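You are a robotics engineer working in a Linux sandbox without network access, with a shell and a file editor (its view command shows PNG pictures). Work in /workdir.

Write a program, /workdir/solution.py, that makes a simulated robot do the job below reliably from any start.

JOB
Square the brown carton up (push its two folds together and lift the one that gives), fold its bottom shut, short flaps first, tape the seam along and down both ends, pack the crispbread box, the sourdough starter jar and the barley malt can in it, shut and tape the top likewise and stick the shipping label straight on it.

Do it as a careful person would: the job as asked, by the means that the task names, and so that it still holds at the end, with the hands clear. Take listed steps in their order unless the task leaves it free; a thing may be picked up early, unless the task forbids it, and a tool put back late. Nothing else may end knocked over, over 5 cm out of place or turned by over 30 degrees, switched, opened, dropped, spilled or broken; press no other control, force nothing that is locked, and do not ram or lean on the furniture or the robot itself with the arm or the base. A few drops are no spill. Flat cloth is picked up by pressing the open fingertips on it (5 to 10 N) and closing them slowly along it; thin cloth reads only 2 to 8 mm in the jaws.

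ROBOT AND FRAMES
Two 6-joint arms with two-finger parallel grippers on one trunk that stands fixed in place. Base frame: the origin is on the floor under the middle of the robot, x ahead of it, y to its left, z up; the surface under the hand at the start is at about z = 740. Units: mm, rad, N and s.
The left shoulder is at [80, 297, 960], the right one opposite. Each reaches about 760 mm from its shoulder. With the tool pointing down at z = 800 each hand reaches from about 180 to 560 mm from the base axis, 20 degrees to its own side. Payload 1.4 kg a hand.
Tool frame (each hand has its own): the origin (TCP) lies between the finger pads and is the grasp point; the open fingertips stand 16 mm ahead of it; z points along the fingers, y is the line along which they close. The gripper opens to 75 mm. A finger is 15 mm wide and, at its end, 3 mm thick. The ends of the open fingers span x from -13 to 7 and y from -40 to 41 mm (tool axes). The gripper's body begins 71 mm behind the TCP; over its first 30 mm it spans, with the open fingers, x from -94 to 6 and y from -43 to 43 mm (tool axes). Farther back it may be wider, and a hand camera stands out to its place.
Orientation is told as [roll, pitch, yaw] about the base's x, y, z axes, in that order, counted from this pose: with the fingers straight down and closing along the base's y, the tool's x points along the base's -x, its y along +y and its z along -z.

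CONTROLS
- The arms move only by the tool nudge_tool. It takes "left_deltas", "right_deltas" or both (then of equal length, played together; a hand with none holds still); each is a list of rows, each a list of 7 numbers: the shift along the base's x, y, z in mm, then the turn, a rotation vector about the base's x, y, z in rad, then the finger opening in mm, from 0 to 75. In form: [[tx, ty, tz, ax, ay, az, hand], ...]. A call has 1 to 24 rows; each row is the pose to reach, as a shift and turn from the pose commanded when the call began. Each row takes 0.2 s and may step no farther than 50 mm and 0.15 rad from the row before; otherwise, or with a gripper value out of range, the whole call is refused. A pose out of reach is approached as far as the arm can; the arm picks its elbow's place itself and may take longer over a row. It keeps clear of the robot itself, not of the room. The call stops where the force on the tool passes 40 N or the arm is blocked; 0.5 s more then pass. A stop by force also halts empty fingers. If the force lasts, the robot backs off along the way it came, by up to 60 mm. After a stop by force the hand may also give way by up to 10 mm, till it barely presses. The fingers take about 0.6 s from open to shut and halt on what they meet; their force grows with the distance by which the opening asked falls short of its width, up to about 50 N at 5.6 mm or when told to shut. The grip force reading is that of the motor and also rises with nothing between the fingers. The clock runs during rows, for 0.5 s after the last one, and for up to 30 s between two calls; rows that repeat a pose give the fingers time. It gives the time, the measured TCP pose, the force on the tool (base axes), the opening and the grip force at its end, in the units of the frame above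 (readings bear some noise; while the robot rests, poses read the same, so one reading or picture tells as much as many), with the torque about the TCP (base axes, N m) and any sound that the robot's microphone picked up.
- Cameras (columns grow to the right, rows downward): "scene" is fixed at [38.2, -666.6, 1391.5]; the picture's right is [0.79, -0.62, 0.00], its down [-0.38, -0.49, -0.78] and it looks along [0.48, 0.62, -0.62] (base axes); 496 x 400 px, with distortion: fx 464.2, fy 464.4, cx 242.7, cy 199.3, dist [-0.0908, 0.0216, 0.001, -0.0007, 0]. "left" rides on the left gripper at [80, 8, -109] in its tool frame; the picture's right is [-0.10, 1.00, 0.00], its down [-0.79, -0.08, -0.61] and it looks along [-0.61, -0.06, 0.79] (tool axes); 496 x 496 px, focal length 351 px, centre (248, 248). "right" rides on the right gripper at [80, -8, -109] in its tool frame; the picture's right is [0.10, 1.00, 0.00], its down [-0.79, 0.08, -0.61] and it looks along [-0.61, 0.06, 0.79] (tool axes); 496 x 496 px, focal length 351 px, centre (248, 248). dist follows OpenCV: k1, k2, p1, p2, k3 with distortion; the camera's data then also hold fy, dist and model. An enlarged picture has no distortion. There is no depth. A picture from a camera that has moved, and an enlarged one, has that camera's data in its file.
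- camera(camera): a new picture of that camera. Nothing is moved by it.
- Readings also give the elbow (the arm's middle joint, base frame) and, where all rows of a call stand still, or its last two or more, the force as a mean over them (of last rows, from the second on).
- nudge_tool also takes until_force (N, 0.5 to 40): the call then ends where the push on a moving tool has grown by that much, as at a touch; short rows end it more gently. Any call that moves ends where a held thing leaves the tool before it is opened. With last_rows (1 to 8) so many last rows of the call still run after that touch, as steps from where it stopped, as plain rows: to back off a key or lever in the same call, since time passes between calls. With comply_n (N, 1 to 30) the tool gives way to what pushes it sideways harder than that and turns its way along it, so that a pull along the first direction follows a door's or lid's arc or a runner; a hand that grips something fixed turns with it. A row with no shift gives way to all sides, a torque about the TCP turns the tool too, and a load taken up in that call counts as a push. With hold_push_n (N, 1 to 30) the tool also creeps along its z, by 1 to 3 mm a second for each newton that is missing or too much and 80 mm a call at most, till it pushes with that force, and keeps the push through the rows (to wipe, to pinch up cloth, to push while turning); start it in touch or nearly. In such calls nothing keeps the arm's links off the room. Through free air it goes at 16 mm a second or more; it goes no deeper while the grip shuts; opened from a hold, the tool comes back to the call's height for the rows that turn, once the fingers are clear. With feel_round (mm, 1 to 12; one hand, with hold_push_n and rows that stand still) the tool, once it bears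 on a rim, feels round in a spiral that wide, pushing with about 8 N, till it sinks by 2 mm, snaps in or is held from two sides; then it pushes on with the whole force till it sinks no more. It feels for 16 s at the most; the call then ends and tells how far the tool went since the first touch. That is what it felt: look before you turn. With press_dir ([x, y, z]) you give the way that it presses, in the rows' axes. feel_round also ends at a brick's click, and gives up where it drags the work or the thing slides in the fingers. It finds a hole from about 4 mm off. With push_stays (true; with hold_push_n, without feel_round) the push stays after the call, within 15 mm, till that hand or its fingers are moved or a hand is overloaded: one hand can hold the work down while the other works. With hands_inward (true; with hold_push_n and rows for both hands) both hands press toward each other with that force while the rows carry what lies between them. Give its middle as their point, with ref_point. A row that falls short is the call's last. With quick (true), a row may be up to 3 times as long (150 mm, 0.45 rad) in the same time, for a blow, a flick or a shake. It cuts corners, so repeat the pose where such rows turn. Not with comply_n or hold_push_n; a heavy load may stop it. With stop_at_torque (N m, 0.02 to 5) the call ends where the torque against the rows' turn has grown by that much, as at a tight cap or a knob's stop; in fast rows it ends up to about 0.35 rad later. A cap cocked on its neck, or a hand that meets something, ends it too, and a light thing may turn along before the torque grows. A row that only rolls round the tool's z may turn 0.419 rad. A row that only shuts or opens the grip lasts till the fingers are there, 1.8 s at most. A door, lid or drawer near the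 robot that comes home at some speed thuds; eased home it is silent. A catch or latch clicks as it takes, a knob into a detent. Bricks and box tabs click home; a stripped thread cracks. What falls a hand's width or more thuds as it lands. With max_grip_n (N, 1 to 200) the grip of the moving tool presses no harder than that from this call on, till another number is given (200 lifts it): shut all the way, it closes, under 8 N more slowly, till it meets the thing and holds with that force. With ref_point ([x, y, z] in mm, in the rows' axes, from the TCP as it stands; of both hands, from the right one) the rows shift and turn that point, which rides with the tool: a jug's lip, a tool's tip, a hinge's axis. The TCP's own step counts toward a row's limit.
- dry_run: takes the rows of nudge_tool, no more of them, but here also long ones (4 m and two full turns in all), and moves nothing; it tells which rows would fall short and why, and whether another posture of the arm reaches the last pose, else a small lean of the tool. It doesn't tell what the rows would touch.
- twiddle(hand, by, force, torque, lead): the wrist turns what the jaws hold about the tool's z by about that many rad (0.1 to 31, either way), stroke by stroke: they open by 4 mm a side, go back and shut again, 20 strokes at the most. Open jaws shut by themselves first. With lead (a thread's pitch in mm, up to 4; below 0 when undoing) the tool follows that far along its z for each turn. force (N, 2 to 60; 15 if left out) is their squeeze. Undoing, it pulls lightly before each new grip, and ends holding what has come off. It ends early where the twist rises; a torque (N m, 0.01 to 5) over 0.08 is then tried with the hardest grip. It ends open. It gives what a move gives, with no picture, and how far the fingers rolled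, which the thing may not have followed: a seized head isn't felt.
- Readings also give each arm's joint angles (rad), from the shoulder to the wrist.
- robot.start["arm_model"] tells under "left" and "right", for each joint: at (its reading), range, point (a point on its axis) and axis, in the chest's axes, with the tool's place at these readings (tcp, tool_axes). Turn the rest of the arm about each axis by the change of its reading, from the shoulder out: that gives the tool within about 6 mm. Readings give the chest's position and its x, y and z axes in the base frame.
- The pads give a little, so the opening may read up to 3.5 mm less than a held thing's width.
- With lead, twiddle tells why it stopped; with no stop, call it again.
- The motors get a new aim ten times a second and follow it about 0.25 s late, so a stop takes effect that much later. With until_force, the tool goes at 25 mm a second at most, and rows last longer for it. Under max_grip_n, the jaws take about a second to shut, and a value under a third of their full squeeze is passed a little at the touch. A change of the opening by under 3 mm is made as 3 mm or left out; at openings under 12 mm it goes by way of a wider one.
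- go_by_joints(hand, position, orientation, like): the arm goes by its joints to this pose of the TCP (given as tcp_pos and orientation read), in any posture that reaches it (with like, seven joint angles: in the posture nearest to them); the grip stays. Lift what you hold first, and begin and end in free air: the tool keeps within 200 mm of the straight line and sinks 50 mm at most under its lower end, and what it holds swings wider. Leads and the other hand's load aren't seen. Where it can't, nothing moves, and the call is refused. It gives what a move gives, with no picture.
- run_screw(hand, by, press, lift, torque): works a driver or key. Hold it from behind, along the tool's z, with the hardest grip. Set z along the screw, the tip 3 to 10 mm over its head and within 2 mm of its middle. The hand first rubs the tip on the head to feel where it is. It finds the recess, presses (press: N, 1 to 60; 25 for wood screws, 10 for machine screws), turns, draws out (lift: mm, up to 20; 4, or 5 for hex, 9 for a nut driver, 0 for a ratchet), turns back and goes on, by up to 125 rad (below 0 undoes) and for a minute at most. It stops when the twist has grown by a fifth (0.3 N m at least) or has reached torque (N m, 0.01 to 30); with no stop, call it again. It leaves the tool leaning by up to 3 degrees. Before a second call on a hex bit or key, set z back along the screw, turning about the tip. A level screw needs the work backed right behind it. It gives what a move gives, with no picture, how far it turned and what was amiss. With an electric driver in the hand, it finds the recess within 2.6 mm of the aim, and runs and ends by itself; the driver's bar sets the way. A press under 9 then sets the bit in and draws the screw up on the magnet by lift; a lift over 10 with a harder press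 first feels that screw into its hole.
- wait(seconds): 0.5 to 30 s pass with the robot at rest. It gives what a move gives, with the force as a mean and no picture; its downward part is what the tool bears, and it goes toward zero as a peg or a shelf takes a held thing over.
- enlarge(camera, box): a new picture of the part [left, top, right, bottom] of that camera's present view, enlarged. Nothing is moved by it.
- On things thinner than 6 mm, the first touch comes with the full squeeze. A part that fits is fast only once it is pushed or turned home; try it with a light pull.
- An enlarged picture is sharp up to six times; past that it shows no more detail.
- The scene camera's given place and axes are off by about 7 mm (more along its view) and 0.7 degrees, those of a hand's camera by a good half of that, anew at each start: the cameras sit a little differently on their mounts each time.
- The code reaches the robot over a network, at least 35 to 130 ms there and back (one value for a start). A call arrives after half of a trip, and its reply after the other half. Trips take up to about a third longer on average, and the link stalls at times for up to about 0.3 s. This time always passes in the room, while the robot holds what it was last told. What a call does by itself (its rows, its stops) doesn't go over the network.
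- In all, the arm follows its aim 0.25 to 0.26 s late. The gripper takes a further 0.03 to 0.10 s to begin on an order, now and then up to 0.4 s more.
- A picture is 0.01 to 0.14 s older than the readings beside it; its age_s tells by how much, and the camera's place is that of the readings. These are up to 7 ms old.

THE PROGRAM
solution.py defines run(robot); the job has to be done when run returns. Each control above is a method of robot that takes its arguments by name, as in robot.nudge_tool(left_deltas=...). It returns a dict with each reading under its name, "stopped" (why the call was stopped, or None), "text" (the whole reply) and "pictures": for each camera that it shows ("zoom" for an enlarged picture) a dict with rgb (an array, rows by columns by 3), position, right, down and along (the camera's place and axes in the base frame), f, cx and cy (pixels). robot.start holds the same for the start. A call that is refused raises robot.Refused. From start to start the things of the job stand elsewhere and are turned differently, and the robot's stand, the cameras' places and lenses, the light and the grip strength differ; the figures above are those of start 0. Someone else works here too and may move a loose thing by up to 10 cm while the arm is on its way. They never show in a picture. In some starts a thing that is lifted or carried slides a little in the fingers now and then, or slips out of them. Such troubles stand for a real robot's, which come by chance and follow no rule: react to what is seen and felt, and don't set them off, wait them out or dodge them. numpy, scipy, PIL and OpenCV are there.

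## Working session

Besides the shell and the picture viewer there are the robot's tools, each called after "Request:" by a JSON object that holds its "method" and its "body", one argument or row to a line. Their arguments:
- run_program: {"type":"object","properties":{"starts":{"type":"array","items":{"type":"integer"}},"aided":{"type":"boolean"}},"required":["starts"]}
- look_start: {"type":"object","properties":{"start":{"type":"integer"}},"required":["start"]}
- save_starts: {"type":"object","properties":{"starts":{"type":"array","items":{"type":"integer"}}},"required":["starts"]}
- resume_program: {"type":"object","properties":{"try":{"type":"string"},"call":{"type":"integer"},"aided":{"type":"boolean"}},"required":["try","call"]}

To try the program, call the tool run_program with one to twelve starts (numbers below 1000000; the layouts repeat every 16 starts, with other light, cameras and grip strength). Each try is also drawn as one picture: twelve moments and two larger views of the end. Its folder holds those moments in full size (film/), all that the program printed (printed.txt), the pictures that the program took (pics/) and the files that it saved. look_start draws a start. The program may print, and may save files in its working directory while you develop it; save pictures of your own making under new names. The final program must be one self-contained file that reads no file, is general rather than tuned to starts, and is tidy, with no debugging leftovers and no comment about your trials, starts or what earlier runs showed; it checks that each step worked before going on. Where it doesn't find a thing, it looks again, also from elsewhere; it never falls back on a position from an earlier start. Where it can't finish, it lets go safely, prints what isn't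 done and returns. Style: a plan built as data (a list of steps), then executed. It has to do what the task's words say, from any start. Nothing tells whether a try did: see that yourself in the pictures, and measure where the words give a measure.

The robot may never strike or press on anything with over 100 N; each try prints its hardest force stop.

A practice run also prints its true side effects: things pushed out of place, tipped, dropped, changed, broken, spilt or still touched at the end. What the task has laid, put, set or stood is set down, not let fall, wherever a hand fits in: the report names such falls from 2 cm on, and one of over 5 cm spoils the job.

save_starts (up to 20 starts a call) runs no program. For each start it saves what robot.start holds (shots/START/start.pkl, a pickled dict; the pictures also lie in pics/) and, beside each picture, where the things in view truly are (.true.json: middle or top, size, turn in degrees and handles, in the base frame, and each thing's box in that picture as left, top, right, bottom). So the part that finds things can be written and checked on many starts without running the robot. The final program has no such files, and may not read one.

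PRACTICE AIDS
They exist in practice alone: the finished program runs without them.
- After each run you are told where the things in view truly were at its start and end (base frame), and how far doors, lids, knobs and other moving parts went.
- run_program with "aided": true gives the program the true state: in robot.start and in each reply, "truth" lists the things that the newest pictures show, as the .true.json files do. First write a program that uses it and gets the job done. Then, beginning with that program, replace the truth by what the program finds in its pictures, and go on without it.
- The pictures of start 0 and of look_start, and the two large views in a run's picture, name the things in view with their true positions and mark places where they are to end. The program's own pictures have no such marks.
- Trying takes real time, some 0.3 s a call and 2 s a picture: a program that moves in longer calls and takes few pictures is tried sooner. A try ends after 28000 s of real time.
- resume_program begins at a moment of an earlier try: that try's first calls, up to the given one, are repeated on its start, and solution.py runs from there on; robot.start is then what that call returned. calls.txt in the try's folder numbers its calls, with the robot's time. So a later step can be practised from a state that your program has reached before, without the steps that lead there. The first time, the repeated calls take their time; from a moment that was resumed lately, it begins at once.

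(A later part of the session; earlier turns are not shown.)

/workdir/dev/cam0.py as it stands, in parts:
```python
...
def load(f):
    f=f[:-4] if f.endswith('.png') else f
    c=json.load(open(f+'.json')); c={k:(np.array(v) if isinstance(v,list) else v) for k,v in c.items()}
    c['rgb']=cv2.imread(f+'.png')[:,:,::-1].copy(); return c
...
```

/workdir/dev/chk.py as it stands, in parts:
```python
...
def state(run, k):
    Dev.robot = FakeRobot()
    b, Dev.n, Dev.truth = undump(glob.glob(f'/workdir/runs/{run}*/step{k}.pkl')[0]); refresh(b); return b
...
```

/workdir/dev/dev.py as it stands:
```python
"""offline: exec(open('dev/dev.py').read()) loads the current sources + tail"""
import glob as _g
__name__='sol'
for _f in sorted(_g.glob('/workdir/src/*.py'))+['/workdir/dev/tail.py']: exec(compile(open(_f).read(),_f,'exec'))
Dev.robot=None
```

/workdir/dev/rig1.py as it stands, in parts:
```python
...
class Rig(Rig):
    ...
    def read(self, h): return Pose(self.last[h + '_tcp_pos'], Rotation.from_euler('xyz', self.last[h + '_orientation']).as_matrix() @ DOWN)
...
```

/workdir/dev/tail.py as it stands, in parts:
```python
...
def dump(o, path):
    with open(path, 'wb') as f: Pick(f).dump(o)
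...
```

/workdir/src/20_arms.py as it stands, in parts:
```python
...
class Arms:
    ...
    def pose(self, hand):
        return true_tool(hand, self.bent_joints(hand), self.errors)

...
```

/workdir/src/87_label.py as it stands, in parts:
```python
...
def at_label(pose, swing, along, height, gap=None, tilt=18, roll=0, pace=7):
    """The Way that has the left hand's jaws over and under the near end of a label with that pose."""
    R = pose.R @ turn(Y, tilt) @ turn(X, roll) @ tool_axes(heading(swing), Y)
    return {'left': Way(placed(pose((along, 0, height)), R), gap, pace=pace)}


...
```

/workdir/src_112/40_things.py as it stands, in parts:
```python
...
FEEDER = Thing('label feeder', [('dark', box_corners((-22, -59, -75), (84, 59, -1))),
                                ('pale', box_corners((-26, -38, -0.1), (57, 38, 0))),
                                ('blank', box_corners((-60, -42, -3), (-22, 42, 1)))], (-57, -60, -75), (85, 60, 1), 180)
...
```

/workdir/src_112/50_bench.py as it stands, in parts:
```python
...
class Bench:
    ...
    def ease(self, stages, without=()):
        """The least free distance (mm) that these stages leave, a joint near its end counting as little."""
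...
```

```bash
cd /workdir; cat src/50_bench.py
```

```text
# ---------------------------------------------------------------- the work bench

LOOKOUT = {hand: Pose((330, 290 * SIDE[hand], 1035), down(-3 * SIDE[hand], 20)) for hand in HANDS}
# Postures (x, y, z, yaw, lean, side, as for the left hand) from which the cameras show the arms' errors.
POSTURES = ((400, 150, 1020, -25, 16, 0), (430, 140, 900, -85, 5, 0), (440, 170, 930, 20, 5, -40),
            (330, 110, 880, -35, 35, 0), (470, 150, 900, -110, -5, 25))


def mirrored(x, y, z, yaw, lean, side):
    return {hand: Pose((x, y * s, z), down(yaw * s, lean, side * s)) for hand, s in SIDE.items()}


def best_fit(fits):
    return max(filter(None, fits), key=lambda fit: fit.match, default=None)


def fullest_fit(fits):
    """Of poses of one shape, the one with the most outline borne out: one that hides much of it matches cheaply."""
    return max(filter(None, fits), key=lambda fit: fit.support * fit.match ** 0.3, default=None)


class Bench:
    """What is known of the table and the things on it, with the means to look at them and to get about."""

    def __init__(self, robot):
        self.arms, self.things = Arms(robot), {}
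        self.eyes = Eyes(self.arms, self.things)
        self.edge = self.ends = self.site = self.flat_site = None
        self.held, self.homes, self.lost, self.packed, self.awkward = {}, {}, {}, set(), set()
        self.sights, self.landings = [], []

    @property
    def carton(self):
        return self.things['carton']

    @property
    def free(self):
        return [hand for hand in HANDS if hand not in self.held]

    def put(self, thing):
        self.things[thing.name] = thing
        return thing

    def hold(self, hand, thing, pose):
        """The hand has the thing at about that pose in tool axes, centred and squared by the jaws."""
        self.things.pop(thing.name, None)
        if not thing.round_one:
            across = pose.R[:, 1] * np.sign(pose.R[1, 1])
            pose = Pose(R=from_rotvec(np.cross(across, Y))) * pose
        pose = pose.shifted(-pose(thing.grip_y * Y)[1] * Y)
        middle = pose(20 * X if thing.name == GUN.name else 0 * X)
        if hand not in self.held:
            self.arms.goal[hand] = Way(self.arms.aim(hand), None, -thing.weight * Z, middle)
        self.held[hand] = thing.moved(pose)
        self.arms.load[hand] = Load(thing.weight, middle, np.column_stack([pose(thing.balls[:, :3]), thing.balls[:, 3]]))

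    def release(self, hand, pose=None):
        thing, way, load = self.held.pop(hand), self.arms.goal[hand], self.arms.load[hand]
        self.arms.goal[hand] = Way(way.pose, None, way.force + load.weight * Z, load.middle)
        self.arms.load[hand] = Load()
        if pose is not None:
            self.put(thing.moved(pose))

    def grips(self, hand, thing):
        return abs(self.arms.opening(hand) + 1.5 - thing.width) < 7

    def check_grip(self, hand):
        if not self.grips(hand, self.held[hand]):
            raise Trouble(f'the {self.held[hand].name} has left the fingers')

    def look_in_hand(self, hand, cameras):
        """Measures how the held thing lies between the jaws."""
        self.check_grip(hand)
        thing, tool = self.held[hand], self.arms.pose(hand)
        views = self.views(thing.between(tool), cameras)
        guesses = [thing.moved(Pose(R=turn(Y, angle)) * thing.pose).between(tool) for angle in (0, 10, -10, 20, -20)]
        found = fullest_fit(self.eyes.fit(guess, views, (16, 12, 8, 5, 3, 2), learn=False) for guess in guesses)
        if found:
            found = self.eyes.fit(found, views, (5, 3, 2), learn=False) or found
            self.hold(hand, thing, tool.inv() * found.pose)
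        return self.held[hand]

    def lift(self, hand, height):
        """Takes up the weight, and then raises the hand briskly: a loaded arm that creeps would count as blocked."""
        pose = self.arms.aim(hand)
        for rise in (1, height):
            self.arms.run({hand: Way(pose.shifted(rise * Z), pace=height / 3)})

    def blocks(self, without=()):
        """The table, what stands beside and behind it, and the things on it."""
        if self.ends is None:
            room = (((150, -900, 0), (1200, 900, 830)), ((0, 450, 0), (1200, 900, 2000)),
                    ((0, -900, 0), (1200, -450, 920)), ((620, -900, 0), (1200, 900, 1200)))
            return [block(Pose(), *corners) for corners in room]
        right, left = self.ends
        room = (((self.edge - 10, -900, 0), (1200, 900, TABLE - 10)), ((0, left + 110, 0), (1200, 1200, 2000)),
                ((0, -1200, 0), (1200, right - 100, 910)))
        leaflet = block(Pose((max(630, self.edge + 370), 0, TABLE), turn(Y, 26)), (0, -270, -100), (300, 380, 320))
        return [block(Pose(), *corners) for corners in room] + [leaflet] + \
            [part for name, thing in self.things.items() if name not in without for part in thing.blocks()]

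    def ease(self, stages, without=()):
        """The least free distance (mm) that these stages leave, a joint near its end counting as little."""
        router, in_joints, in_room = Router(self.arms, self.blocks(without)), 60.0, 60.0
        for stage in stages:
            joints = {hand: joints_for(hand, way.pose)[0] for hand, way in stage.items()}
            for hand, q in joints.items():
                room, idle = self.arms.room(hand, stage[hand].pose), OTHER[hand]
                others = [joints.get(idle)]
                if idle in self.held and idle not in stage:
                    others = [joints_for(idle, pose)[0] for pose in (self.arms.aim(idle), self.arms.sent[idle])]
                in_joints = min(in_joints, 150 * room - 5)
                if room > 0:
                    in_room = min(in_room, *[router.clearance(hand, q, other, stage[hand].gap) for other in others])
        return float(min(in_joints, in_room, in_joints + in_room - 15))

    def go(self, targets, pace=45.0):
        """Brings hands through free air to their targets, each a pose or a Way. Fingers shut first and open last."""
        arms = self.arms
        arms.regain()
        ways = {hand: target if isinstance(target, Way) else Way(target) for hand, target in targets.items()}
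        for idle in set(HANDS) - set(ways) - set(self.held):
            joints = {hand: joints_for(hand, ways.get(hand, arms.goal[hand]).pose)[0] for hand in HANDS}
            if not arms.goal[idle].force.any() and Router(arms, []).between(joints) < 22:
                ways[idle] = Way(HOME[idle])
        arms.trim.update({hand: np.zeros(6) for hand in ways})
        shutting = {hand: Way(arms.aim(hand), way.gap, rest=2) for hand, way in ways.items()
                    if way.gap is not None and way.gap < arms.gap[hand] - 3}
        if shutting:
            arms.run(shutting)
        stages = Router(arms, self.blocks()).stages({hand: way.pose for hand, way in ways.items()}, pace)
        arms.run(*stages, {hand: Way(way.pose, way.gap, rest=1) for hand, way in ways.items()})

    def watching(self, hands, point, distance):
        """A free stage in which the hands' cameras have a point well in view."""
        def choices(hand):
            for rise, swing in itertools.product((50, 40, 62), (20, 0, 40, -20, -40)):
                yaw = bearing(point - FOOT[hand]) - swing * SIDE[hand]
                R = down(yaw, 70 - rise)
                eye = point + distance * (sin(rise) * Z - cos(rise) * heading(yaw))
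                yield Way(Pose(eye - R @ vec(80, 0, -109), R), 75)

        best = [sorted(choices(hand), key=lambda way: -min(30.0, self.ease([{hand: way}])))[:6] for hand in hands]
        return max((dict(zip(hands, ways)) for ways in itertools.product(*best)),
                   key=lambda stage: min(30.0, self.ease([stage])))

    def views(self, thing, hands):
        views = [self.eyes.hand_view(hand) for hand in hands]
        return views + [self.eyes.scene_view(thing.pose.p, 150 + thing.girth / 2.5)]

    def patches(self, thing, views):
        taken = [other.block() for name, other in self.things.items() if name != thing.name]
        return self.eyes.patches(thing, views, taken + [block(Pose(), (0, -900, 0), (self.edge + 10, 900, 1000))])

    def find(self, thing, views):
        """The thing wherever on the table these views show it, or None."""
        quarters = np.array_split(np.arange(0, thing.period or 1, 7.5) - thing.period / 2, thing.period // 90 or 1)
        best = None
        for patch in self.patches(thing, views):
            guesses = [self.eyes.search(patch, views[:7], min(100.0, thing.girth / 7), turns, 9) for turns in quarters]
            best = fullest_fit([best] + [self.eyes.fit(guess, views, (20, 14, 10, 7, 5, 3, 2), learn=False) for guess in guesses])
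            if best and best.match > 0.65:
                break
        return best

    def locate(self, thing, views):
        """The thing where it was expected or near there, or None."""
        found = self.eyes.fit(thing, views, learn=False)
        if found is None or found.match < 0.65:
            turns = np.arange(-40, 41, 8) if thing.period else [0]
            other = self.eyes.fit(self.eyes.search(thing, views, 126, turns, 9), views, learn=False)
            if other and (found is None or other.match > found.match + 0.05):
                found = other
        return found

    def measure(self, thing, views, rivals=None):
        """Locates a thing and learns from it. Where it fits poorly, its rivals are tried too."""
        found = self.locate(thing, views)
        if rivals and (found is None or found.match < 0.85):
            other = best_fit(self.locate(rival, views) for rival in rivals(found or thing))
            if other and (found is None or other.match > found.match + 0.05):
                found = other
        return found and self.eyes.fit(found, views, (3, 2))

    def overviews(self):
        """Views of the whole table, from one place after another."""
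        for poses in (LOOKOUT, mirrored(*POSTURES[0]), HOME):
            self.go({hand: Way(poses[hand], 75) for hand in self.free})
            yield [self.eyes.hand_view(hand) for hand in self.free] + [self.eyes.scene_view(vec(480, 0, TABLE), 1100)]

    def look(self, thing, hands=HANDS, rivals=None):
        """Measures a thing from where the hands are; if that fails, they look from elsewhere and come back."""
        stations = {hand: self.arms.goal[hand] for hand in self.free}
        for went, views in enumerate(itertools.chain([self.views(thing, hands)], self.overviews())):
            found = self.measure(thing, views, rivals) or self.find(thing, views)
            if found:
                self.sights = views
                self.put(found)
                if went and found.pose.gap_to(thing.pose)[0] < 15:
                    self.go(stations)
                return found
        raise Trouble(f'the {thing.name} is not to be seen')

    def inspect(self, expected=None):
        """The free hands stand back and measure the carton, in whatever state it is."""
        carton = self.put(expected or self.carton)
        self.go(self.watching(self.free, carton.pose.p, 330))
        return self.look(carton, self.free, lambda found: found.rivals() + self.landings)

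    def retrieve(self, name):
        """Looks for a thing that has slipped from the fingers, however it has come to lie."""
        for views in self.overviews():
            found = best_fit(self.find(resting, views) for resting in RESTINGS[name])
            if found:
                return self.put(found)
        return None


def calibrate(bench, views):
    """Finds the flat carton, and from it the errors of the arms and cameras."""
    arms, eyes, reaches = bench.arms, bench.eyes, (35, 25, 18, 12, 8, 5, 3, 2, 2)
    slots = np.array([(-35, side * y, 4.5) for side in (1, -1) for y in range(60, 120, 5)])
    for guess in list(eyes.patches(Carton().posed(), views[:5], [])):
        arms.errors, arms.doubt = first_errors()
        carton = eyes.fit(eyes.search(guess, views[2:5], 96, np.arange(0, 180, 6), 12), views, reaches)
        if carton and carton.match > 0.65:
            poses = [carton.pose.turned(Z, angle) for angle in (0, 180)]
            carton = carton.posed(min(poses, key=lambda pose: np.nanmean(eyes.shade(views, pose(slots), 'light'))))
            arms.errors, arms.doubt = first_errors()
            return eyes.fit(carton, views, reaches) or carton
    raise Trouble('the flat carton is not to be seen')


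def survey(bench):
    """Finds everything on the table, and the errors of the arms and cameras."""
    eyes, views = bench.eyes, []
    bench.things.clear()
    bench.ends = None
    for poses in (LOOKOUT, HOME, *[mirrored(*posture) for posture in POSTURES]):
        bench.go({hand: Way(pose, 75) for hand, pose in poses.items()})
        views += [eyes.hand_view(hand) for hand in HANDS]
        if poses is HOME:
            views.append(eyes.scene_view(vec(480, 0, TABLE), 1100))
    bench.go(HOME)
    bench.put(calibrate(bench, views))
    lines = np.array([[(x, y, TABLE) for y in range(-400, 400, 10)] for x in range(170, 420, 5)])
    light = np.array([eyes.shade([view], lines, 'light') for view in views])
    steps = np.nanmean(np.abs(light[:, 2:] - light[:, :-2]).clip(0, 0.1), (0, 2))
    bench.edge = float(lines[1 + np.nanargmax(steps), 0, 0])
    for thing in (GUN, FEEDER, *GOODS):
        found = bench.find(thing, views)
        for patch in list(bench.patches(thing, views))[:2]:
            if found is None:
                hand = 'left' if patch.pose.p[1] > 0 else 'right'
                bench.go(bench.watching([hand], patch.pose.p, 300))
                found = bench.find(thing, bench.views(patch, [hand]) + views)
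        if found is None:
            raise Trouble(f'the {thing.name} is not to be seen')
        views.append(eyes.scene_view(found.pose.p, 150 + thing.girth / 4))
        bench.put(eyes.fit(found, views, (5, 3, 2)) or found)
    sides = np.concatenate([thing.footprint()[:, 1] for thing in bench.things.values()])
    bench.ends = sides.min(), sides.max()
    bench.site = vec(max(450.0, bench.edge + 95), 0, TABLE)
    bench.homes[GUN.name] = bench.things[GUN.name].pose
```

```bash
cd /workdir; cat src/20_arms.py
```

```text
# ---------------------------------------------------------------- moving the arms

STIFFNESS = vec(80, 80, 80, 10, 10, 10)
FRICTION = vec(6.5, 11, 17.5, 21.5, 19.5, 15.5) / 1000
LOAD_FRICTION = vec(0, 1.7, 0, 0, 0, 0) / 1000
SAG = vec(0, 0.55, 0.45, 0, 0, 0) / 1000
FLEX = vec(0, 0.8, 0.6, 5, 9, 9) / 1000
PLAY = vec(3, 0.8, 0.6, 2.1, 3, 2.5) / 1000
MOST_LEAD = 0.52
FULL_GRIP = 200
NO_FORCE = np.zeros(3)
# Unknown errors. For each arm: six joint zeros, its foot's shift and turn, its camera's shift and turn.
ERROR_SLOT = {'left': slice(0, 18), 'right': slice(18, 36), 'scene': slice(36, 42)}
ERROR_SIZE = np.r_[2 * [0.015, 0.015, 0.015, 0.05, 0.035, 0.04, 2, 2, 2, 0.004, 0.004, 0.001,
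                        3, 3, 3, 0.006, 0.006, 0.006], 5, 5, 5, 0.008, 0.008, 0.008]


def first_errors():
    """The errors to start from and their covariance; the joint zeros cancel at the middle of the work space."""
    errors, mixing = np.zeros(len(ERROR_SIZE)), np.eye(len(ERROR_SIZE))
    for hand in HANDS:
        at = ERROR_SLOT[hand].start
        errors[at + 8], errors[at + 10] = -3.0, -0.015
        middle = joints_for(hand, Pose((375, 250 * SIDE[hand], 900), DOWN))[0]
        mixing[at + 6:at + 9, at:at + 6] = -jacobian(hand, middle)[:3]
    return errors, mixing @ np.diag(ERROR_SIZE ** 2) @ mixing.T


def displaced(pose, error):
    return Pose(pose.p + error[:3], from_rotvec(error[3:]) @ pose.R)


def footing(hand, errors):
    """How the whole arm is displaced."""
    return displaced(Pose(FOOT[hand]), errors[ERROR_SLOT[hand]][6:12]) * Pose(-FOOT[hand])


def true_tool(hand, q, errors):
    return footing(hand, errors) * tool_at(hand, q + errors[ERROR_SLOT[hand]][:6])


class Trouble(Exception):
    """A step has not worked."""


class Way:
    """A pose that a hand passes, with its finger gap there and the force that it gives at the tool point `at`."""

    def __init__(self, pose, gap=None, force=NO_FORCE, at=TIP, pace=35.0, rest=0):
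        self.pose, self.gap, self.force, self.at, self.pace, self.rest = pose, gap, force, at, pace, rest

    def toward(self, other, share, gap):
        weights = vec((1 - share) * norm(self.force), share * norm(other.force)) + 1e-9
        return Way(self.pose.toward(other.pose, share), gap, self.force + share * (other.force - self.force),
                   weights @ [self.at, other.at] / weights.sum())


class Load:
    """What a hand carries: its weight, its middle of mass and balls that cover it, in tool axes."""

    def __init__(self, weight=0.0, middle=NO_FORCE, balls=()):
        self.weight, self.middle, self.balls = weight, middle, np.reshape(balls, (-1, 4))


class Arms:
    """Moves both hands to true poses, allowing for the joints' errors, friction and give."""

    def __init__(self, robot):
        self.robot = robot
        self.reply = robot.start
        self.errors, self.doubt = first_errors()
        self.load = {hand: Load() for hand in HANDS}
        self.gap = {hand: float(np.clip(self.reply[hand + '_finger_gap'], 0, 75)) for hand in HANDS}
        self.sent, self.goal, self.drag, self.trim = {}, {}, {}, {}
        self.most_grip = dict.fromkeys(HANDS, FULL_GRIP)
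        self.adrift = set()
        self.heard = ''
        for hand in HANDS:
            self.take_stock(hand)

    def take_stock(self, hand):
        """The hand is commanded to where it is."""
        self.sent[hand] = self.reading(hand)
        self.slacken(hand)
        self.goal[hand] = Way(self.sent[hand])
        self.goal[hand] = Way(self.pose(hand), None, -self.load[hand].weight * Z, self.load[hand].middle)

    def slacken(self, hand):
        """Leaves to the joints' friction what it can bear of the load: a command far above a still hand counts as blocked."""
        load, q = self.load[hand], joints_for(hand, self.sent[hand])[0]
        self.drag[hand] = -np.sign(joint_torques(hand, q, load.weight * Z, load.middle).round(1))
        self.trim[hand] = np.zeros(6)

    def call(self, control, **arguments):
        reply = getattr(self.robot, control)(**arguments)
        if 'left_tcp_pos' in reply:
            self.reply = reply
        if control not in ('camera', 'enlarge'):
            self.heard += ' '.join(re.findall(r'heard: (.*)', reply['text'])) + ' '
        return reply

    def reading(self, hand):
        angles = Rotation.from_euler('xyz', self.reply[hand + '_orientation'])
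        return Pose(self.reply[hand + '_tcp_pos'], angles.as_matrix() @ DOWN)

    def opening(self, hand):
        return self.reply[hand + '_finger_gap']

    def force(self, hand):
        return np.array(self.reply[hand + '_wrist_force'], float)

    def effort(self, hand, q, way):
        """Joint torques for the load and the push; a push is kept below what would count as a blocked arm."""
        load, push = self.load[hand], joint_torques(hand, q, way.force, way.at)
        if norm(way.force) > 15:
            push /= max(1.0, norm(jacobian(hand, q)[3:] @ (push / STIFFNESS)) / MOST_LEAD)
        return joint_torques(hand, q, load.weight * Z, load.middle) + push

    def give(self, hand, way):
        """How far the command has to lie beyond the pose for the load and the push."""
        q = joints_for(hand, way.pose)[0]
        return jacobian(hand, q)[:3] @ (self.effort(hand, q, way) / STIFFNESS)

    def bent_joints(self, hand):
        """The joint angles as read, with the links' bend but without the zeros' errors."""
        q = joints_for(hand, self.reading(hand))[0]
        return q - FLEX * (own_weight(hand, q) + self.effort(hand, q, self.goal[hand])) - PLAY * self.drag[hand]

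    def pose(self, hand):
        return true_tool(hand, self.bent_joints(hand), self.errors)

    def joints(self, hand, pose):
        return joints_for(hand, footing(hand, self.errors).inv() * pose)

    def room(self, hand, pose):
        return self.joints(hand, pose)[1]

    def tip(self, hand):
        return self.pose(hand)(TIP)

    def aim(self, hand):
        return self.goal[hand].pose

    def miss(self, hand):
        return norm(self.tip(hand) - self.aim(hand)(TIP))

    def on_tool(self, hand, gap=None):
        gap = max(self.gap[hand], self.opening(hand)) if gap is None else gap
        return np.vstack([hand_balls(hand, gap), self.load[hand].balls])

    def command_for(self, hand, q, way, drag):
        effort, weight = self.effort(hand, q, way), own_weight(hand, q)
        q = (q - self.errors[ERROR_SLOT[hand]][:6] + self.trim[hand] + FLEX * (weight + effort) + SAG * weight
             + effort / STIFFNESS + drag * (FRICTION + LOAD_FRICTION * np.abs(weight + effort) + PLAY))
        return np.clip(q, JOINT_RANGE[:, 0] + 0.01, JOINT_RANGE[:, 1] - 0.01)

    def spread(self, stages):
        """Cuts stages (each a dict of hand: Way) into short steps."""
        last, gaps, steps = dict(self.goal), dict(self.gap), []
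        for stage in stages:
            count = 1
            for hand, way in stage.items():
                shift, angle = last[hand].pose.gap_to(way.pose)
                push = norm(self.give(hand, way) - self.give(hand, Way(way.pose, None, last[hand].force, last[hand].at)))
                count = max(count, math.ceil(max(shift / way.pace, angle / min(0.13, 0.04 + way.pace / 400), push / 22) - 0.01))
                gaps[hand] = gaps[hand] if way.gap is None else way.gap
            for i in range(count + max(way.rest for way in stage.values())):
                share = min(1.0, (i + 1) / count)
                steps.append({hand: last[hand].toward(way, share, gaps[hand]) for hand, way in stage.items()})
            last.update(stage)
        return steps

    def first_of(self, steps):
        """As many steps as one call takes: a push that grows much within a call would count as a blocked arm.

        So would a load that is taken up in a short call, so a loaded hand is let go on while it travels.
        """
        def allowed(hand, way):
            return 36 + bool(self.load[hand].weight) * self.aim(hand).gap_to(way.pose)[0]

        before = {hand: self.give(hand, self.goal[hand]) for hand in HANDS}
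        for count, step in enumerate(steps[1:24], 1):
            if any(norm(self.give(hand, way) - before[hand]) > allowed(hand, way) for hand, way in step.items()):
                return steps[:count]
        return steps[:24]

    def rows_for(self, steps):
        """For each row and each hand that it moves: the pose to command, the Way and the joints' drag."""
        sent, drag, rows = dict(self.sent), dict(self.drag), []
        joints = {hand: self.joints(hand, self.aim(hand))[0] for hand in HANDS}
        for number, step in enumerate(steps):
            wanted, count = {}, 1
            for hand, way in step.items():
                q, room = self.joints(hand, way.pose)
                if room < -0.2:
                    raise Trouble(f'the {hand} hand cannot reach {way.pose.p.round()}')
                drag[hand] = np.clip(drag[hand] + (q - joints[hand]) / 0.002, -1, 1)
                joints[hand] = q
                wanted[hand] = tool_at(hand, self.command_for(hand, q, way, drag[hand]))
                shift, angle = sent[hand].gap_to(wanted[hand])
                count = max(count, math.ceil(max(shift / 49, angle / 0.147)))
            rows += [(number, {hand: (sent[hand].toward(wanted[hand], (i + 1) / count), step[hand], drag[hand])
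                               for hand in step}) for i in range(count)]
            sent.update(wanted)
        return rows

    def deltas(self, hand, rows):
        """The hand's rows for the robot, and its state after each of them."""
        sent, way = self.sent[hand], self.goal[hand]
        states = [(sent, Way(way.pose, self.gap[hand], way.force, way.at), self.drag[hand])]
        for _, row in rows:
            states.append(row.get(hand, states[-1]))
        return [[*map(float, pose.p - sent.p), *map(float, rotvec(pose.R @ sent.R.T)), float(way.gap)]
                for pose, way, _ in states[1:]], states

    def run(self, *stages, **options):
        """Takes the hands through the stages."""
        steps, shortfalls = self.spread(stages), 0
        while steps:
            rows = self.rows_for(self.first_of(steps))
            while len(rows) > 24:
                rows = [row for row in rows if row[0] < rows[24][0]] or rows[:24]
            moves = {hand: self.deltas(hand, rows) for hand in HANDS if any(hand in row for _, row in rows)}
            reply = self.call('nudge_tool', **{hand + '_deltas': move[0] for hand, move in moves.items()}, **options)
            short = {hand: (int(row), float(by)) for hand, row, by in
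                     re.findall(r'(\w+) hand out of reach.*?row (\d+).*?short by ([\d.]+)', reply['text'])}
            last = [int(row) for row in re.findall(r'row (\d+)', reply['stopped'] or '')]
            last = min(last + [row for row, _ in short.values()] + [len(rows)])
            for hand, (_, states) in moves.items():
                self.sent[hand], self.goal[hand], self.drag[hand] = states[last]
                self.gap[hand] = self.goal[hand].gap
                if hand in short:
                    step = states[last - 1][0].gap_to(self.sent[hand])[0]
                    self.sent[hand] = self.sent[hand].toward(states[last - 1][0], short[hand][1] / max(step, short[hand][1], 1))
                    self.adrift.add(hand)
            steps = steps[rows[last - 1][0] + 1:]
            if reply['stopped']:
                steps = self.after_stop(reply['stopped'], shortfalls, steps)
            shortfalls += bool(short or reply['stopped'])
            if shortfalls > 6:
                raise Trouble('the arms cannot go that way')

    def after_stop(self, reason, shortfalls, steps):
        """A stop leaves both hands commanded to where they are. Gives the steps that take them back to their goals and on.

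        Card that leaves the fingers is no trouble, nor is an arm that lags for a while. A push that makes it lag is eased.
        """
        goals = dict(self.goal)
        for hand in HANDS:
            self.take_stock(hand)
        self.adrift.update(HANDS)
        loaded = any(self.load[hand].weight and f'{hand} hand' in reason for hand in HANDS)
        pushing = [hand for hand in HANDS if norm(goals[hand].force) > 10 and f'{hand} hand' in reason and 'blocked' in reason]
        lagging = 'blocked' in reason and 'on something' not in reason
        if not ('left the tool' in reason and not loaded or 'blocked' in reason and shortfalls < (4 if pushing or lagging else 1)):
            raise Trouble(reason.split(';')[0])
        if lagging and steps:
            goals = {hand: way for hand, way in goals.items() if not (self.load[hand].weight and hand in steps[0])}
        goals, *steps = [{hand: Way(way.pose, way.gap, way.force * (0.9 if hand in pushing else 1), way.at, way.pace, way.rest)
                          for hand, way in step.items()} for step in [goals] + steps]
        return self.spread([goals]) + steps

    def grip(self, hands, gap, width=0.0, force=FULL_GRIP):
        """Sets the fingers, and waits till they are there, have met something that wide or stand still."""
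        limit = {'max_grip_n': force} if any(self.most_grip[hand] != force for hand in hands) else {}
        self.most_grip.update(dict.fromkeys(hands, force))
        for _ in range(5):
            before = {hand: self.opening(hand) for hand in hands}
            self.run({hand: Way(way.pose, gap, way.force, way.at, rest=2) for hand, way in self.goal.items() if hand in hands}, **limit)
            if all(abs(self.opening(hand) - gap) < width + 2 or abs(self.opening(hand) - before[hand]) < 0.5 for hand in hands):
                break

    def ease_off(self):
        """Ends all pushes, and draws the hands a little away from where they work."""
        for hand in sorted(HANDS, key=lambda hand: self.load[hand].weight):
            pose, along = self.pose(hand), self.pose(hand).R[:, 2]
            self.run({hand: Way(pose, pace=15, rest=1)})
            if self.load[hand].balls.size:
                shifts = [100 * Z, 50 * Z]
            else:
                shifts = [35 * Z - 60 * along, -60 * along, 40 * Z, -25 * along]
                if self.opening(hand) > self.gap[hand] + 1.5:
                    self.grip([hand], min(75.0, self.opening(hand) + 35))
            reachable = [pose.shifted(shift) for shift in shifts if self.room(hand, pose.shifted(shift)) > 0.03]
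            self.run(*[{hand: Way(away, pace=12)} for away in reachable[:1]])

    def settle(self, *hands):
        """In free air: takes out the error that the joints' friction has left."""
        for _ in range(2):
            hands = [hand for hand in hands if self.miss(hand) > 2]
            for hand in hands:
                miss = self.joints(hand, self.aim(hand))[0] - self.joints(hand, self.pose(hand))[0]
                miss = np.where(np.abs(miss) > 0.0025, miss, 0).clip(-0.02, 0.02)
                self.trim[hand] = self.trim[hand] + np.where(miss * self.drag[hand] < 0, miss / 2, miss)
                self.drag[hand] = np.where(miss, np.sign(miss), self.drag[hand])
            if hands:
                self.run({hand: Way(self.aim(hand), rest=1) for hand in hands})

    def regain(self):
        """In free air: makes sure again of the commanded pose after rows that fell short."""
        for hand in sorted(self.adrift):
            self.take_stock(hand)
            pose = self.sent[hand]
            try:
                self.call('go_by_joints', hand=hand, position=list(map(float, pose.p)),
                          orientation=list(map(float, Rotation.from_matrix(pose.R @ DOWN).as_euler('xyz'))),
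                          like=list(map(float, self.reply[hand + '_joint angles'])))
            except self.robot.Refused:
                continue
            self.adrift.discard(hand)


# ---------------------------------------------------------------- free ways through the room

BODY = [(Pose((45, 0, 780)), vec(115, 425, 88)), (Pose((30, 0, 880)), vec(70, 400, 25))] \
    + [(Pose(FOOT[hand]), vec(62, 62, 60)) for hand in HANDS]
HOME = {hand: Pose((235, 325 * SIDE[hand], 965), down(-12 * SIDE[hand], 3)) for hand in HANDS}


def block(pose, low, high):
    """A box as its middle's pose and its half sizes."""
    return pose * Pose((vec(*low) + high) / 2), (vec(*high) - low) / 2


def off_block(middles, radii, pose, half):
    out = np.abs(pose.inv()(middles)) - half
    return (np.linalg.norm(np.maximum(out, 0), axis=-1) + np.minimum(out.max(-1), 0) - radii).min(-1)


def off_balls(middles, radii, others, other_radii):
    apart = np.linalg.norm(middles[..., :, None, :] - others[..., None, :, :], axis=-1)
    return (apart - radii[:, None] - other_radii).min((-1, -2))


def joint_line(stations):
    """Joint angles in small steps through the stations."""
    line = [stations[0]]
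    for start, end in zip(stations, stations[1:]):
        count = max(1, math.ceil(np.max(np.abs(end - start) / vec(0.07, 0.07, 0.07, 0.1, 0.1, 0.12))))
        line += [start + (end - start) * (i + 1) / count for i in range(count)]
    return np.array(line)


class Router:
    """Finds ways for the hands that keep clear of the blocks, the robot's body and each other."""

    MARGIN = 22.0
    ARM_MARGIN = 18.0

    def __init__(self, arms, blocks):
        self.arms, self.blocks = arms, blocks

    def clearance(self, hand, q, other=None, gap=None):
        """Free distance (mm) at joint angles q; `other` are the other arm's."""
        on_tool = self.arms.on_tool(hand, gap)
        middles, radii = arm_balls(hand, q, on_tool)
        n = len(on_tool)
        free = [off_block(middles, radii, *b) for b in self.blocks]
        free += [off_block(middles[..., :n, :], radii[:n], *b) for b in BODY]
        free.append(off_balls(middles[..., :n, :], radii[:n], middles[..., n:n + 7, :], radii[n:n + 7]))
        if other is not None:
            others = arm_balls(OTHER[hand], other, self.arms.on_tool(OTHER[hand]))
            free.append(off_balls(middles, radii, *others) - self.ARM_MARGIN)
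        return np.min(free, 0)

    def between(self, joints):
        """Free distance (mm) between the two arms at these joint angles."""
        return off_balls(*[part for hand, q in joints.items() for part in arm_balls(hand, q, self.arms.on_tool(hand))])

    def shortfall(self, hand, line, other):
        """By how much a line comes nearer to things than the margin, or than its own ends do."""
        free = self.clearance(hand, line, other)
        tips = arm_chain(hand, line)[2]
        wanted = np.full(len(line), self.MARGIN)
        for end in (0, -1):
            wanted = np.minimum(wanted, free[end] - 2 + 0.2 * np.linalg.norm(tips - tips[end], axis=1))
        return float(np.max(wanted - free))

    def line(self, hand, start, end, other=None):
        def raised(q, height):
            pose = tool_at(hand, q)
            for shift in (height * Z, height * Z - 0.3 * height * pose.R[:, 2], -height * pose.R[:, 2]):
                if self.arms.room(hand, pose.shifted(shift)) > 0.03:
                    return joints_for(hand, pose.shifted(shift))[0]
            return np.clip(q - vec(0, height / 400, 0, 0, 0, 0), *JOINT_RANGE.T)

        firsts = [[]] + [[raised(start, height)] for height in (50, 110, 180)]
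        lasts = [[]] + [[raised(end, height)] for height in (50, 110, 180)]
        dice = np.random.default_rng(0)
        middles = [[], [joints_for(hand, HOME[hand])[0]]]
        middles += [[np.clip((start + end) / 2 - vec(0, 0.2, 0, 0, 0, 0) + dice.normal(0, 0.35, 6),
                             JOINT_RANGE[:, 0] + 0.1, JOINT_RANGE[:, 1] - 0.1)] for _ in range(25)]
        lines = sorted((joint_line([start] + a + b + c + [end]) for a in firsts for b in middles for c in lasts),
                       key=len)
        best = None
        for line in lines:
            short = self.shortfall(hand, line, other)
            if best is None or short < best[0]:
                best = short, line
            if short <= 0:
                break
        return best

    def stages(self, targets, pace):
        """Stages that bring the hands to their target poses: together if that is safe, else in turn."""
        starts = {hand: joints_for(hand, self.arms.aim(hand))[0] for hand in HANDS}
        ends = {hand: joints_for(hand, pose)[0] for hand, pose in targets.items()}
        for hand, pose in targets.items():
            if self.arms.room(hand, pose) < -0.15:
                raise Trouble(f'the {hand} hand cannot reach {pose.p.round()}')
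        plans = []
        if len(targets) == 2:
            lines = {hand: self.line(hand, starts[hand], ends[hand])[1] for hand in HANDS}
            shares = np.linspace(0, 1, max(len(line) for line in lines.values()))
            lines = {hand: np.column_stack([np.interp(shares, np.linspace(0, 1, len(line)), q) for q in line.T])
                     for hand, line in lines.items()}
            plans.append((max(self.shortfall(hand, lines[hand], lines[OTHER[hand]]) for hand in HANDS),
                          [{hand: lines[hand][i] for hand in HANDS} for i in range(1, len(shares))]))
        for order in itertools.permutations(targets):
            if not plans or min(short for short, _ in plans) > 0:
                now, worst, plan = dict(starts), -math.inf, []
                for hand in order:
                    if plan:
                        worst = max(worst, min(self.between(starts), self.between(ends), 40.0) - self.between(now))
                    short, line = self.line(hand, starts[hand], ends[hand], now[OTHER[hand]])
                    now[hand], worst, plan = ends[hand], max(worst, short), plan + [{hand: q} for q in line[1:]]
                plans.append((worst, plan))
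        short, plan = min(plans, key=lambda p: p[0])
        if short > self.MARGIN:
            raise Trouble('there is no free way for the hands')
        return [{hand: Way(tool_at(hand, q), pace=pace) for hand, q in step.items()} for step in plan]
```

```bash
cd /workdir; grep -n "step\|after call" runs/121_start127/log.txt | tail -8; awk '/after call 488/,0' runs/121_start127/log.txt | cut -c1-220 | head -70
```

```text
292:== step 19 after call 456 clock 844.0 real 1431 put the tape gun back after the top
311:== step 20 after call 484 clock 891.1 real 1518 check the tape on the top
319:== step 21 after call 488 clock 895.2 real 1527 lay the label on the carton
328:== recover after call 496
336:== step 21 after call 505 clock 924.1 real 1557 lay the label on the carton
344:== recover after call 513
351:== step 21 after call 521 clock 952.0 real 1588 lay the label on the carton
364:== step 99 after call 539 clock 988.5 real 1625 END FAILED
== step 21 after call 488 clock 895.2 real 1527 lay the label on the carton
[491]  l tip=[400.9 101.3 955.5] e=[-0.8 -1.6 -0.7] eR=[-0.2 -0.0 -0.5] F=[-4.0 2.1 -2.4] gap=39.9
[494] see label feeder [550.6 445.6 815.0] yaw -9.1 | err [-1.4 -0.4 0.0] yaw -100.0 tilt 0 m=0.76 moved 2
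[495]  l tip=[495.2 456.0 811.0] e=[-14.4 2.8 -9.6] eR=[1.5 1.9 3.9] F=[-20.0 -15.3 10.0] gap=39.9
  [496] >> stopped in row 2 (left hand): the force on the tool passed its limit at 41 N (the readings are from after the stop); the commanded pose is now the measured one
[496]  l tip=[496.1 458.7 814.0] e=[0.0 0.0 0.0] eR=[0.0 0.0 0.0] F=[-1.6 -2.3 1.8] gap=0.0
TROUBLE 21 Trouble('stopped in row 2 (left hand): the force on the tool passed its limit at 41 N (the readings are from after the stop)') after_stop:507 < run:489 < run_stages:2681 < grip:520 < take_label:2370 < lay_labe
[496]  true [454.8 31.2 792.0] ex[85 53  0] ey[  0   0 100] yaw 31.9 fold 88 bbf=90? btf=90 fbf=90 ftf=90 lbf=91 ltf=95 rbf=90? rtf=90
Could not lay the label on the carton: stopped in row 2 (left hand): the force on the tool passed its limit at 41 N (the readings are from after the stop).
== recover after call 496
[497]  l tip=[496.2 458.4 814.2] e=[0.1 -0.3 0.2] eR=[0.0 0.0 -0.0] F=[-1.3 -0.8 0.8] gap=0.0
[498]  l tip=[496.6 456.7 914.4] e=[0.5 -1.9 0.4] eR=[-1.4 0.3 0.0] F=[-2.1 -2.5 -3.5] gap=0.0
[499]  r tip=[237.9 -326.0 950.7] e=[-0.1 -0.2 0.1] eR=[-0.0 0.0 0.0] F=[-0.6 0.6 -1.3] gap=74.9
[500]  r tip=[238.5 -326.4 1008.6] e=[3.5 -0.2 -2.0] eR=[-0.0 -0.6 0.2] F=[-3.7 2.1 -2.7] gap=74.9
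[505] see carton [454.9 29.5 792.5] yaw 32.0 fold 87 flaps [[90, 90, 90, 90], [90, 90, 90, 90]] | err [0.3 -1.8 0.5] 0.0deg fold 88 bb=90 bt=90 fb=90 ft=90 lb=91 lt=95 rb=90? rt=90 m=0.85 moved 0
   held shipping label [538.0 453.9 905.5] yaw -3.9 | err [-14.0 7.9 90.5] yaw -100.0 tilt 0 my tilt 2
   recovered; held {'left': 'shipping label'} packed {'crispbread box', 'barley malt can', 'sourdough starter jar'}
== step 21 after call 505 clock 924.1 real 1557 lay the label on the carton
[509] see carton [454.9 29.5 792.5] yaw 32.0 fold 87 flaps [[90, 90, 90, 90], [90, 90, 90, 90]] | err [0.3 -1.9 0.5] 0.1deg fold 88 bb=90 bt=90 fb=90 ft=90 lb=91 lt=95 rb=90? rt=90 m=0.84 moved 0
   held shipping label [451.3 67.2 943.0] yaw 29.4 | err [-100.7 -378.8 128.0] yaw -100.0 tilt 0 my tilt 13
[512] see shipping label NOT FOUND; expected shipping label [437.4 57.5 844.9] yaw 32.0 | err [-114.6 -388.5 29.9] yaw -100.0 tilt 0
   held shipping label [437.8 57.2 843.8] yaw 29.4 | err [-114.2 -388.8 28.8] yaw -100.0 tilt 0 my tilt 12
TROUBLE 21 Trouble('the fingers have missed the label') lay_label:2419
[513]  true [454.7 31.3 792.0] ex[85 53  0] ey[  0   0 100] yaw 31.9 fold 88 bbf=90 btf=90 fbf=90 ftf=90 lbf=91 ltf=95 rbf=90? rtf=90?
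Could not lay the label on the carton: the fingers have missed the label.
== recover after call 513
[514]  l tip=[402.3 34.9 853.7] e=[-0.0 -0.8 0.5] eR=[-0.4 -0.4 0.0] F=[-0.4 -1.9 0.5] gap=0.0
[515]  l tip=[347.9 16.4 906.2] e=[0.5 -2.8 0.0] eR=[-0.8 -0.3 -0.4] F=[1.0 0.8 -2.5] gap=0.0
[516]  r tip=[237.5 -324.4 949.5] e=[-0.3 0.0 -0.1] eR=[0.0 -0.0 -0.2] F=[3.3 -0.8 1.0] gap=74.9
[517]  r tip=[238.5 -324.9 1008.5] e=[3.7 -0.2 -1.1] eR=[-0.1 -0.6 -0.3] F=[-2.7 1.1 -3.6] gap=74.9
[521] see carton [455.1 29.7 792.5] yaw 32.2 fold 87 flaps [[90, 90, 90, 90], [90, 90, 90, 90]] | err [0.4 -1.6 0.5] 0.2deg fold 88 bb=90 bt=90 fb=90 ft=90 lb=91 lt=95 rb=90? rt=90 m=0.84 moved 0
   recovered; held {} packed {'crispbread box', 'barley malt can', 'sourdough starter jar'}
== step 21 after call 521 clock 952.0 real 1588 lay the label on the carton
[524]  l tip=[402.7 104.3 959.3] e=[0.8 0.5 3.1] eR=[-0.1 -0.6 -0.2] F=[0.3 -0.8 -1.5] gap=39.9
[528] see label feeder [551.0 445.8 815.0] yaw -9.1 | err [-1.0 -0.2 0.0] yaw -100.0 tilt 0 m=0.79 moved 1
[529]  l tip=[495.1 455.6 811.5] e=[-14.9 2.2 -9.1] eR=[1.6 2.0 3.7] F=[-19.5 -15.1 11.0] gap=39.9
[530]  l tip=[496.6 456.8 812.3] e=[-13.5 3.2 -8.4] eR=[0.9 1.9 4.4] F=[-20.2 -15.0 10.2] gap=0.0
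[531]  l tip=[528.0 449.1 911.4] e=[-1.4 -0.4 -3.5] eR=[-1.5 1.2 0.9] F=[-2.1 -1.5 -4.3] gap=0.0
[535] see carton [454.8 29.8 792.5] yaw 32.0 fold 87 flaps [[90, 90, 90, 90], [90, 90, 90, 90]] | err [0.2 -1.6 0.5] 0.0deg fold 88 bb=90 bt=90 fb=90 ft=90 lb=91 lt=95 rb=90? rt=90 m=0.83 moved 0
   held shipping label [452.1 65.0 945.2] yaw 29.5 | err [-99.9 -381.0 130.2] yaw -100.0 tilt 0 my tilt 12
[538] see shipping label NOT FOUND; expected shipping label [437.3 57.8 844.9] yaw 32.0 | err [-114.7 -388.2 29.9] yaw -100.0 tilt 0
   held shipping label [437.1 57.8 842.8] yaw 29.4 | err [-114.9 -388.2 27.8] yaw -100.0 tilt 0 my tilt 13
TROUBLE 21 Trouble('the fingers have missed the label') lay_label:2419
[539]  true [454.7 31.3 792.0] ex[85 53  0] ey[  0   0 100] yaw 31.9 fold 88 bbf=90 btf=90 fbf=90 ftf=90 lbf=91 ltf=95 rbf=90? rtf=90?
Could not lay the label on the carton: the fingers have missed the label.
== step 99 after call 539 clock 988.5 real 1625 END FAILED
```

```bash
cd /workdir; ls runs | grep -E "^(107|11[0-9]|12[01])_" | tr '\n' ' '; echo; cat > tmp/l2.py <<'E'
exec(open('/workdir/dev/chk.py').read())
import re as _re
runs = {}
for d in sorted(glob.glob('/workdir/runs/*_start*/step21.pkl')):
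    name = d.split('/')[-2]; r, s = name.split('_start')
    if int(r) >= 100: runs[int(s) % 16] = name
def pinch(feeder, roll, swing, tilt):
    stations = ((-80, 55, 40), (-76, 4 + tilt / 6, 40), (-42, 4 + tilt / 6, 40), (-36, 25, 0), (-22, 100, 0))
    back = (tilt - 14) / 3
    return [at_label(feeder.pose, swing, along + back, *rest, tilt, roll, 10) for along, *rest in stations]
T = (10, 14, 18, 22, 26, 30, 36)
out = {}
for lay in sorted(runs):
    try: b = state(runs[lay], 21)
    except Exception as e: print(lay, runs[lay], e); continue
    f = b.things[FEEDER.name]
    tab = {(r, s, t): b.ease(pinch(f, r, s, t), [f.name]) for r in (0, -12) for s in (0, -15, -30) for t in T}
    out[lay] = tab
    print(lay, runs[lay], f.pose.p.round(), round(f.pose.yaw), np.round(b.ends), b.edge)
pickle.dump(out, open('/workdir/tmp/l2.pkl', 'wb'))
E
python3 tmp/l2.py
```

```text
107_start101 107_start104 107_start105 107_start106 107_start108 107_start109 107_start110 107_start111 107_start97 107_start98 110_start109 111_start109 112_start112 112_start113 112_start114 112_start115 112_start116 112_start117 112_start118 112_start119 112_start124 112_start125 113_start114 114_start114 115_start114 116_start113 117_start113 118_start113 119_start113 120_start113 121_start119 121_start120 121_start121 121_start122 121_start123 121_start126 121_start127 121_start129 121_start130 121_start135 
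0 112_start112 [592. 365. 815.] -12 [-460.  435.] 255.0
1 121_start129 [572. 383. 815.] 16 [-445.  464.] 255.0
2 121_start130 [556. 319. 815.] 29 [-503.  413.] 255.0
3 112_start115 [680. 291. 815.] 6 [-516.  414.] 305.0
4 112_start116 [518. 344. 815.] 0 [-447.  404.] 255.0
5 112_start117 [492. 414. 815.] 23 [-354.  502.] 255.0
6 112_start118 [526. 294. 815.] 0 [-590.  355.] 355.0
7 121_start135 [620. 209. 815.] -3 [-471.  282.] 305.0
8 121_start120 [504. 472. 815.] 32 [-283.  568.] 255.0
9 121_start121 [568. 346. 815.] 0 [-422.  407.] 305.0
10 121_start122 [619. 387. 815.] 1 [-396.  449.] 355.0
11 121_start123 [524. 391. 815.] -22 [-408.  468.] 305.0
12 112_start124 [579. 315. 815.] -5 [-453.  379.] 255.0
13 112_start125 [487. 364. 815.] -29 [-382.  444.] 205.0
14 121_start126 [607. 328. 815.] -7 [-518.  395.] 305.0
15 121_start127 [549. 444. 815.] -9 [-429.  517.] 350.0
```

```bash
cd /workdir; cat > tmp/l3.py <<'E'
import pickle
out = pickle.load(open('/workdir/tmp/l2.pkl', 'rb'))
T = (10, 14, 18, 22, 26, 30, 36)
order = [(r, s, t) for r in (0, -12) for s in (0, -15, -30) for t in (14, 18, 10, 22, 26, 30, 36)]
for lay, tab in out.items():
    cur = max(order, key=lambda k: min(15, tab[k]) - 0.2 * abs(k[2] - 15))
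    new = max(order, key=lambda k: min(25, tab[k]) - 0.5 * abs(k[2] - 15) + 0.1 * (k[0] + k[1]))
    print(lay, 'cur', cur, round(tab[cur]), 'new', new, round(tab[new]), '| r0s0', [round(tab[0, 0, t]) for t in T], 'r0s15', [round(tab[0, -15, t]) for t in T], 'r12s0', [round(tab[-12, 0, t]) for t in T])
E
python3 tmp/l3.py; rm -f tmp/a.png; python3 - <<'E'
from PIL import Image
import glob
fs = sorted(glob.glob('/workdir/runs/121_start127/pics/*.png'))
print(len(fs), fs[-24:])
E
sed -n 490,497p runs/121_start127/calls.txt | cut -c1-200
```

```text
0 cur (0, 0, 18) 16 new (0, 0, 22) 34 | r0s0 [-35, -10, 16, 34, 36, 33, 29] r0s15 [-15, 6, 7, 8, 8, 5, 1] r12s0 [-29, -4, 22, 33, 34, 35, 37]
1 cur (-12, 0, 18) 16 new (0, 0, 22) 36 | r0s0 [-40, -16, 10, 36, 60, 60, 60] r0s15 [-56, -32, -6, 21, 48, 60, 60] r12s0 [-35, -10, 16, 43, 60, 60, 60]
2 cur (0, 0, 14) 23 new (0, 0, 14) 23 | r0s0 [17, 23, 23, 23, 23, 24, 28] r0s15 [-25, -1, 23, 47, 54, 55, 59] r12s0 [20, 20, 20, 20, 23, 26, 32]
3 cur (0, 0, 14) 22 new (0, -15, 14) 31 | r0s0 [21, 22, 22, 23, 24, 26, 33] r0s15 [11, 31, 49, 49, 50, 52, 57] r12s0 [19, 19, 20, 23, 27, 33, 42]
4 cur (0, 0, 26) 20 new (0, 0, 30) 27 | r0s0 [-104, -77, -47, -14, 20, 27, 37] r0s15 [-98, -69, -37, -2, 22, 29, 31] r12s0 [-98, -69, -37, -3, 23, 29, 41]
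5 cur (-12, 0, 22) 15 new (0, 0, 26) 30 | r0s0 [-82, -55, -25, 6, 30, 37, 47] r0s15 [-112, -85, -55, -22, 13, 23, 33] r12s0 [-77, -48, -17, 15, 33, 39, 50]
6 cur (0, 0, 26) 33 new (0, 0, 26) 33 | r0s0 [-83, -57, -28, 2, 33, 40, 51] r0s15 [-92, -65, -36, -4, 28, 30, 30] r12s0 [-77, -50, -20, 11, 36, 43, 54]
7 cur (0, -30, 18) 12 new (0, -15, 18) 11 | r0s0 [-43, -21, -16, -16, -17, -11, -10] r0s15 [-32, -9, 11, 10, 9, 8, 9] r12s0 [-40, -19, -19, -12, -13, -7, 2]
8 cur (0, 0, 22) 24 new (0, 0, 22) 24 | r0s0 [-61, -34, -6, 24, 44, 51, 60] r0s15 [-90, -64, -35, -4, 27, 35, 45] r12s0 [-56, -28, 2, 31, 47, 53, 60]
9 cur (0, 0, 22) 24 new (0, 0, 22) 24 | r0s0 [-52, -28, -2, 24, 51, 60, 60] r0s15 [-48, -23, 4, 31, 32, 32, 32] r12s0 [-46, -21, 5, 31, 58, 60, 60]
10 cur (0, 0, 18) 25 new (0, 0, 18) 25 | r0s0 [-21, 1, 25, 49, 60, 60, 59] r0s15 [-13, 10, 35, 34, 34, 34, 34] r12s0 [-16, 7, 31, 55, 60, 60, 60]
11 cur (-12, 0, 22) 8 new (-12, 0, 18) 7 | r0s0 [-27, -2, -11, -14, -21, -26, -32] r0s15 [-62, -70, -78, -83, -85, -85, -83] r12s0 [-22, 6, 7, 8, 7, 4, 1]
12 cur (0, 0, 22) 23 new (-12, 0, 22) 31 | r0s0 [-54, -30, -4, 23, 51, 53, 54] r0s15 [-48, -22, 5, 22, 22, 23, 23] r12s0 [-49, -23, 3, 31, 52, 52, 53]
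13 cur (-12, 0, 22) -12 new (-12, 0, 14) -13 | r0s0 [-50, -26, -34, -43, -49, -53, -56] r0s15 [-167, -156, -147, -140, -133, -127, -118] r12s0 [-45, -13, -24, -12, -15, -19, -22]
14 cur (0, -15, 14) 15 new (0, 0, 18) 27 | r0s0 [-18, 4, 27, 45, 46, 47, 48] r0s15 [-8, 15, 16, 16, 17, 18, 19] r12s0 [-13, 9, 33, 45, 45, 46, 47]
15 cur (-12, -15, 14) 16 new (0, 0, 18) 25 | r0s0 [-28, -1, 25, 18, 12, 8, 2] r0s15 [15, 2, -9, -18, -25, -29, -34] r12s0 [-23, 5, 33, 44, 45, 40, 34]
161 ['/workdir/runs/121_start127/pics/537_left.png', '/workdir/runs/121_start127/pics/538_right.png', '/workdir/runs/121_start127/pics/539_zoom.png', '/workdir/runs/121_start127/pics/540_zoom.png', '/workdir/runs/121_start127/pics/545_left.png', '/workdir/runs/121_start127/pics/546_zoom.png', '/workdir/runs/121_start127/pics/556_right.png', '/workdir/runs/121_start127/pics/557_zoom.png', '/workdir/runs/121_start127/pics/560_left.png', '/workdir/runs/121_start127/pics/561_zoom.png', '/workdir/runs/121_start127/pics/563_left.png', '/workdir/runs/121_start127/pics/564_zoom.png', '/workdir/runs/121_start127/pics/565_zoom.png', '/workdir/runs/121_start127/pics/572_left.png', '/workdir/runs/121_start127/pics/573_right.png', '/workdir/runs/121_start127/pics/574_zoom.png', '/workdir/runs/121_start127/pics/575_zoom.png', '/workdir/runs/121_start127/pics/580_left.png', '/workdir/runs/121_start127/pics/581_zoom.png', '/workdir/runs/121_start127/pics/587_left.png', '/workdir/runs/121_start127/pics/588_zoom.png', '/workdir/runs/121_start127/pics/590_left.png', '/workdir/runs/121_start127/pics/591_zoom.png', '/workdir/runs/121_start127/pics/592_zoom.png']
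490 901.3 s nudge_tool
491 902.8 s nudge_tool
492 908.5 s nudge_tool
493 908.6 s camera
494 908.8 s enlarge
495 911.6 s nudge_tool
496 912.7 s nudge_tool
497 913.8 s nudge_tool
```

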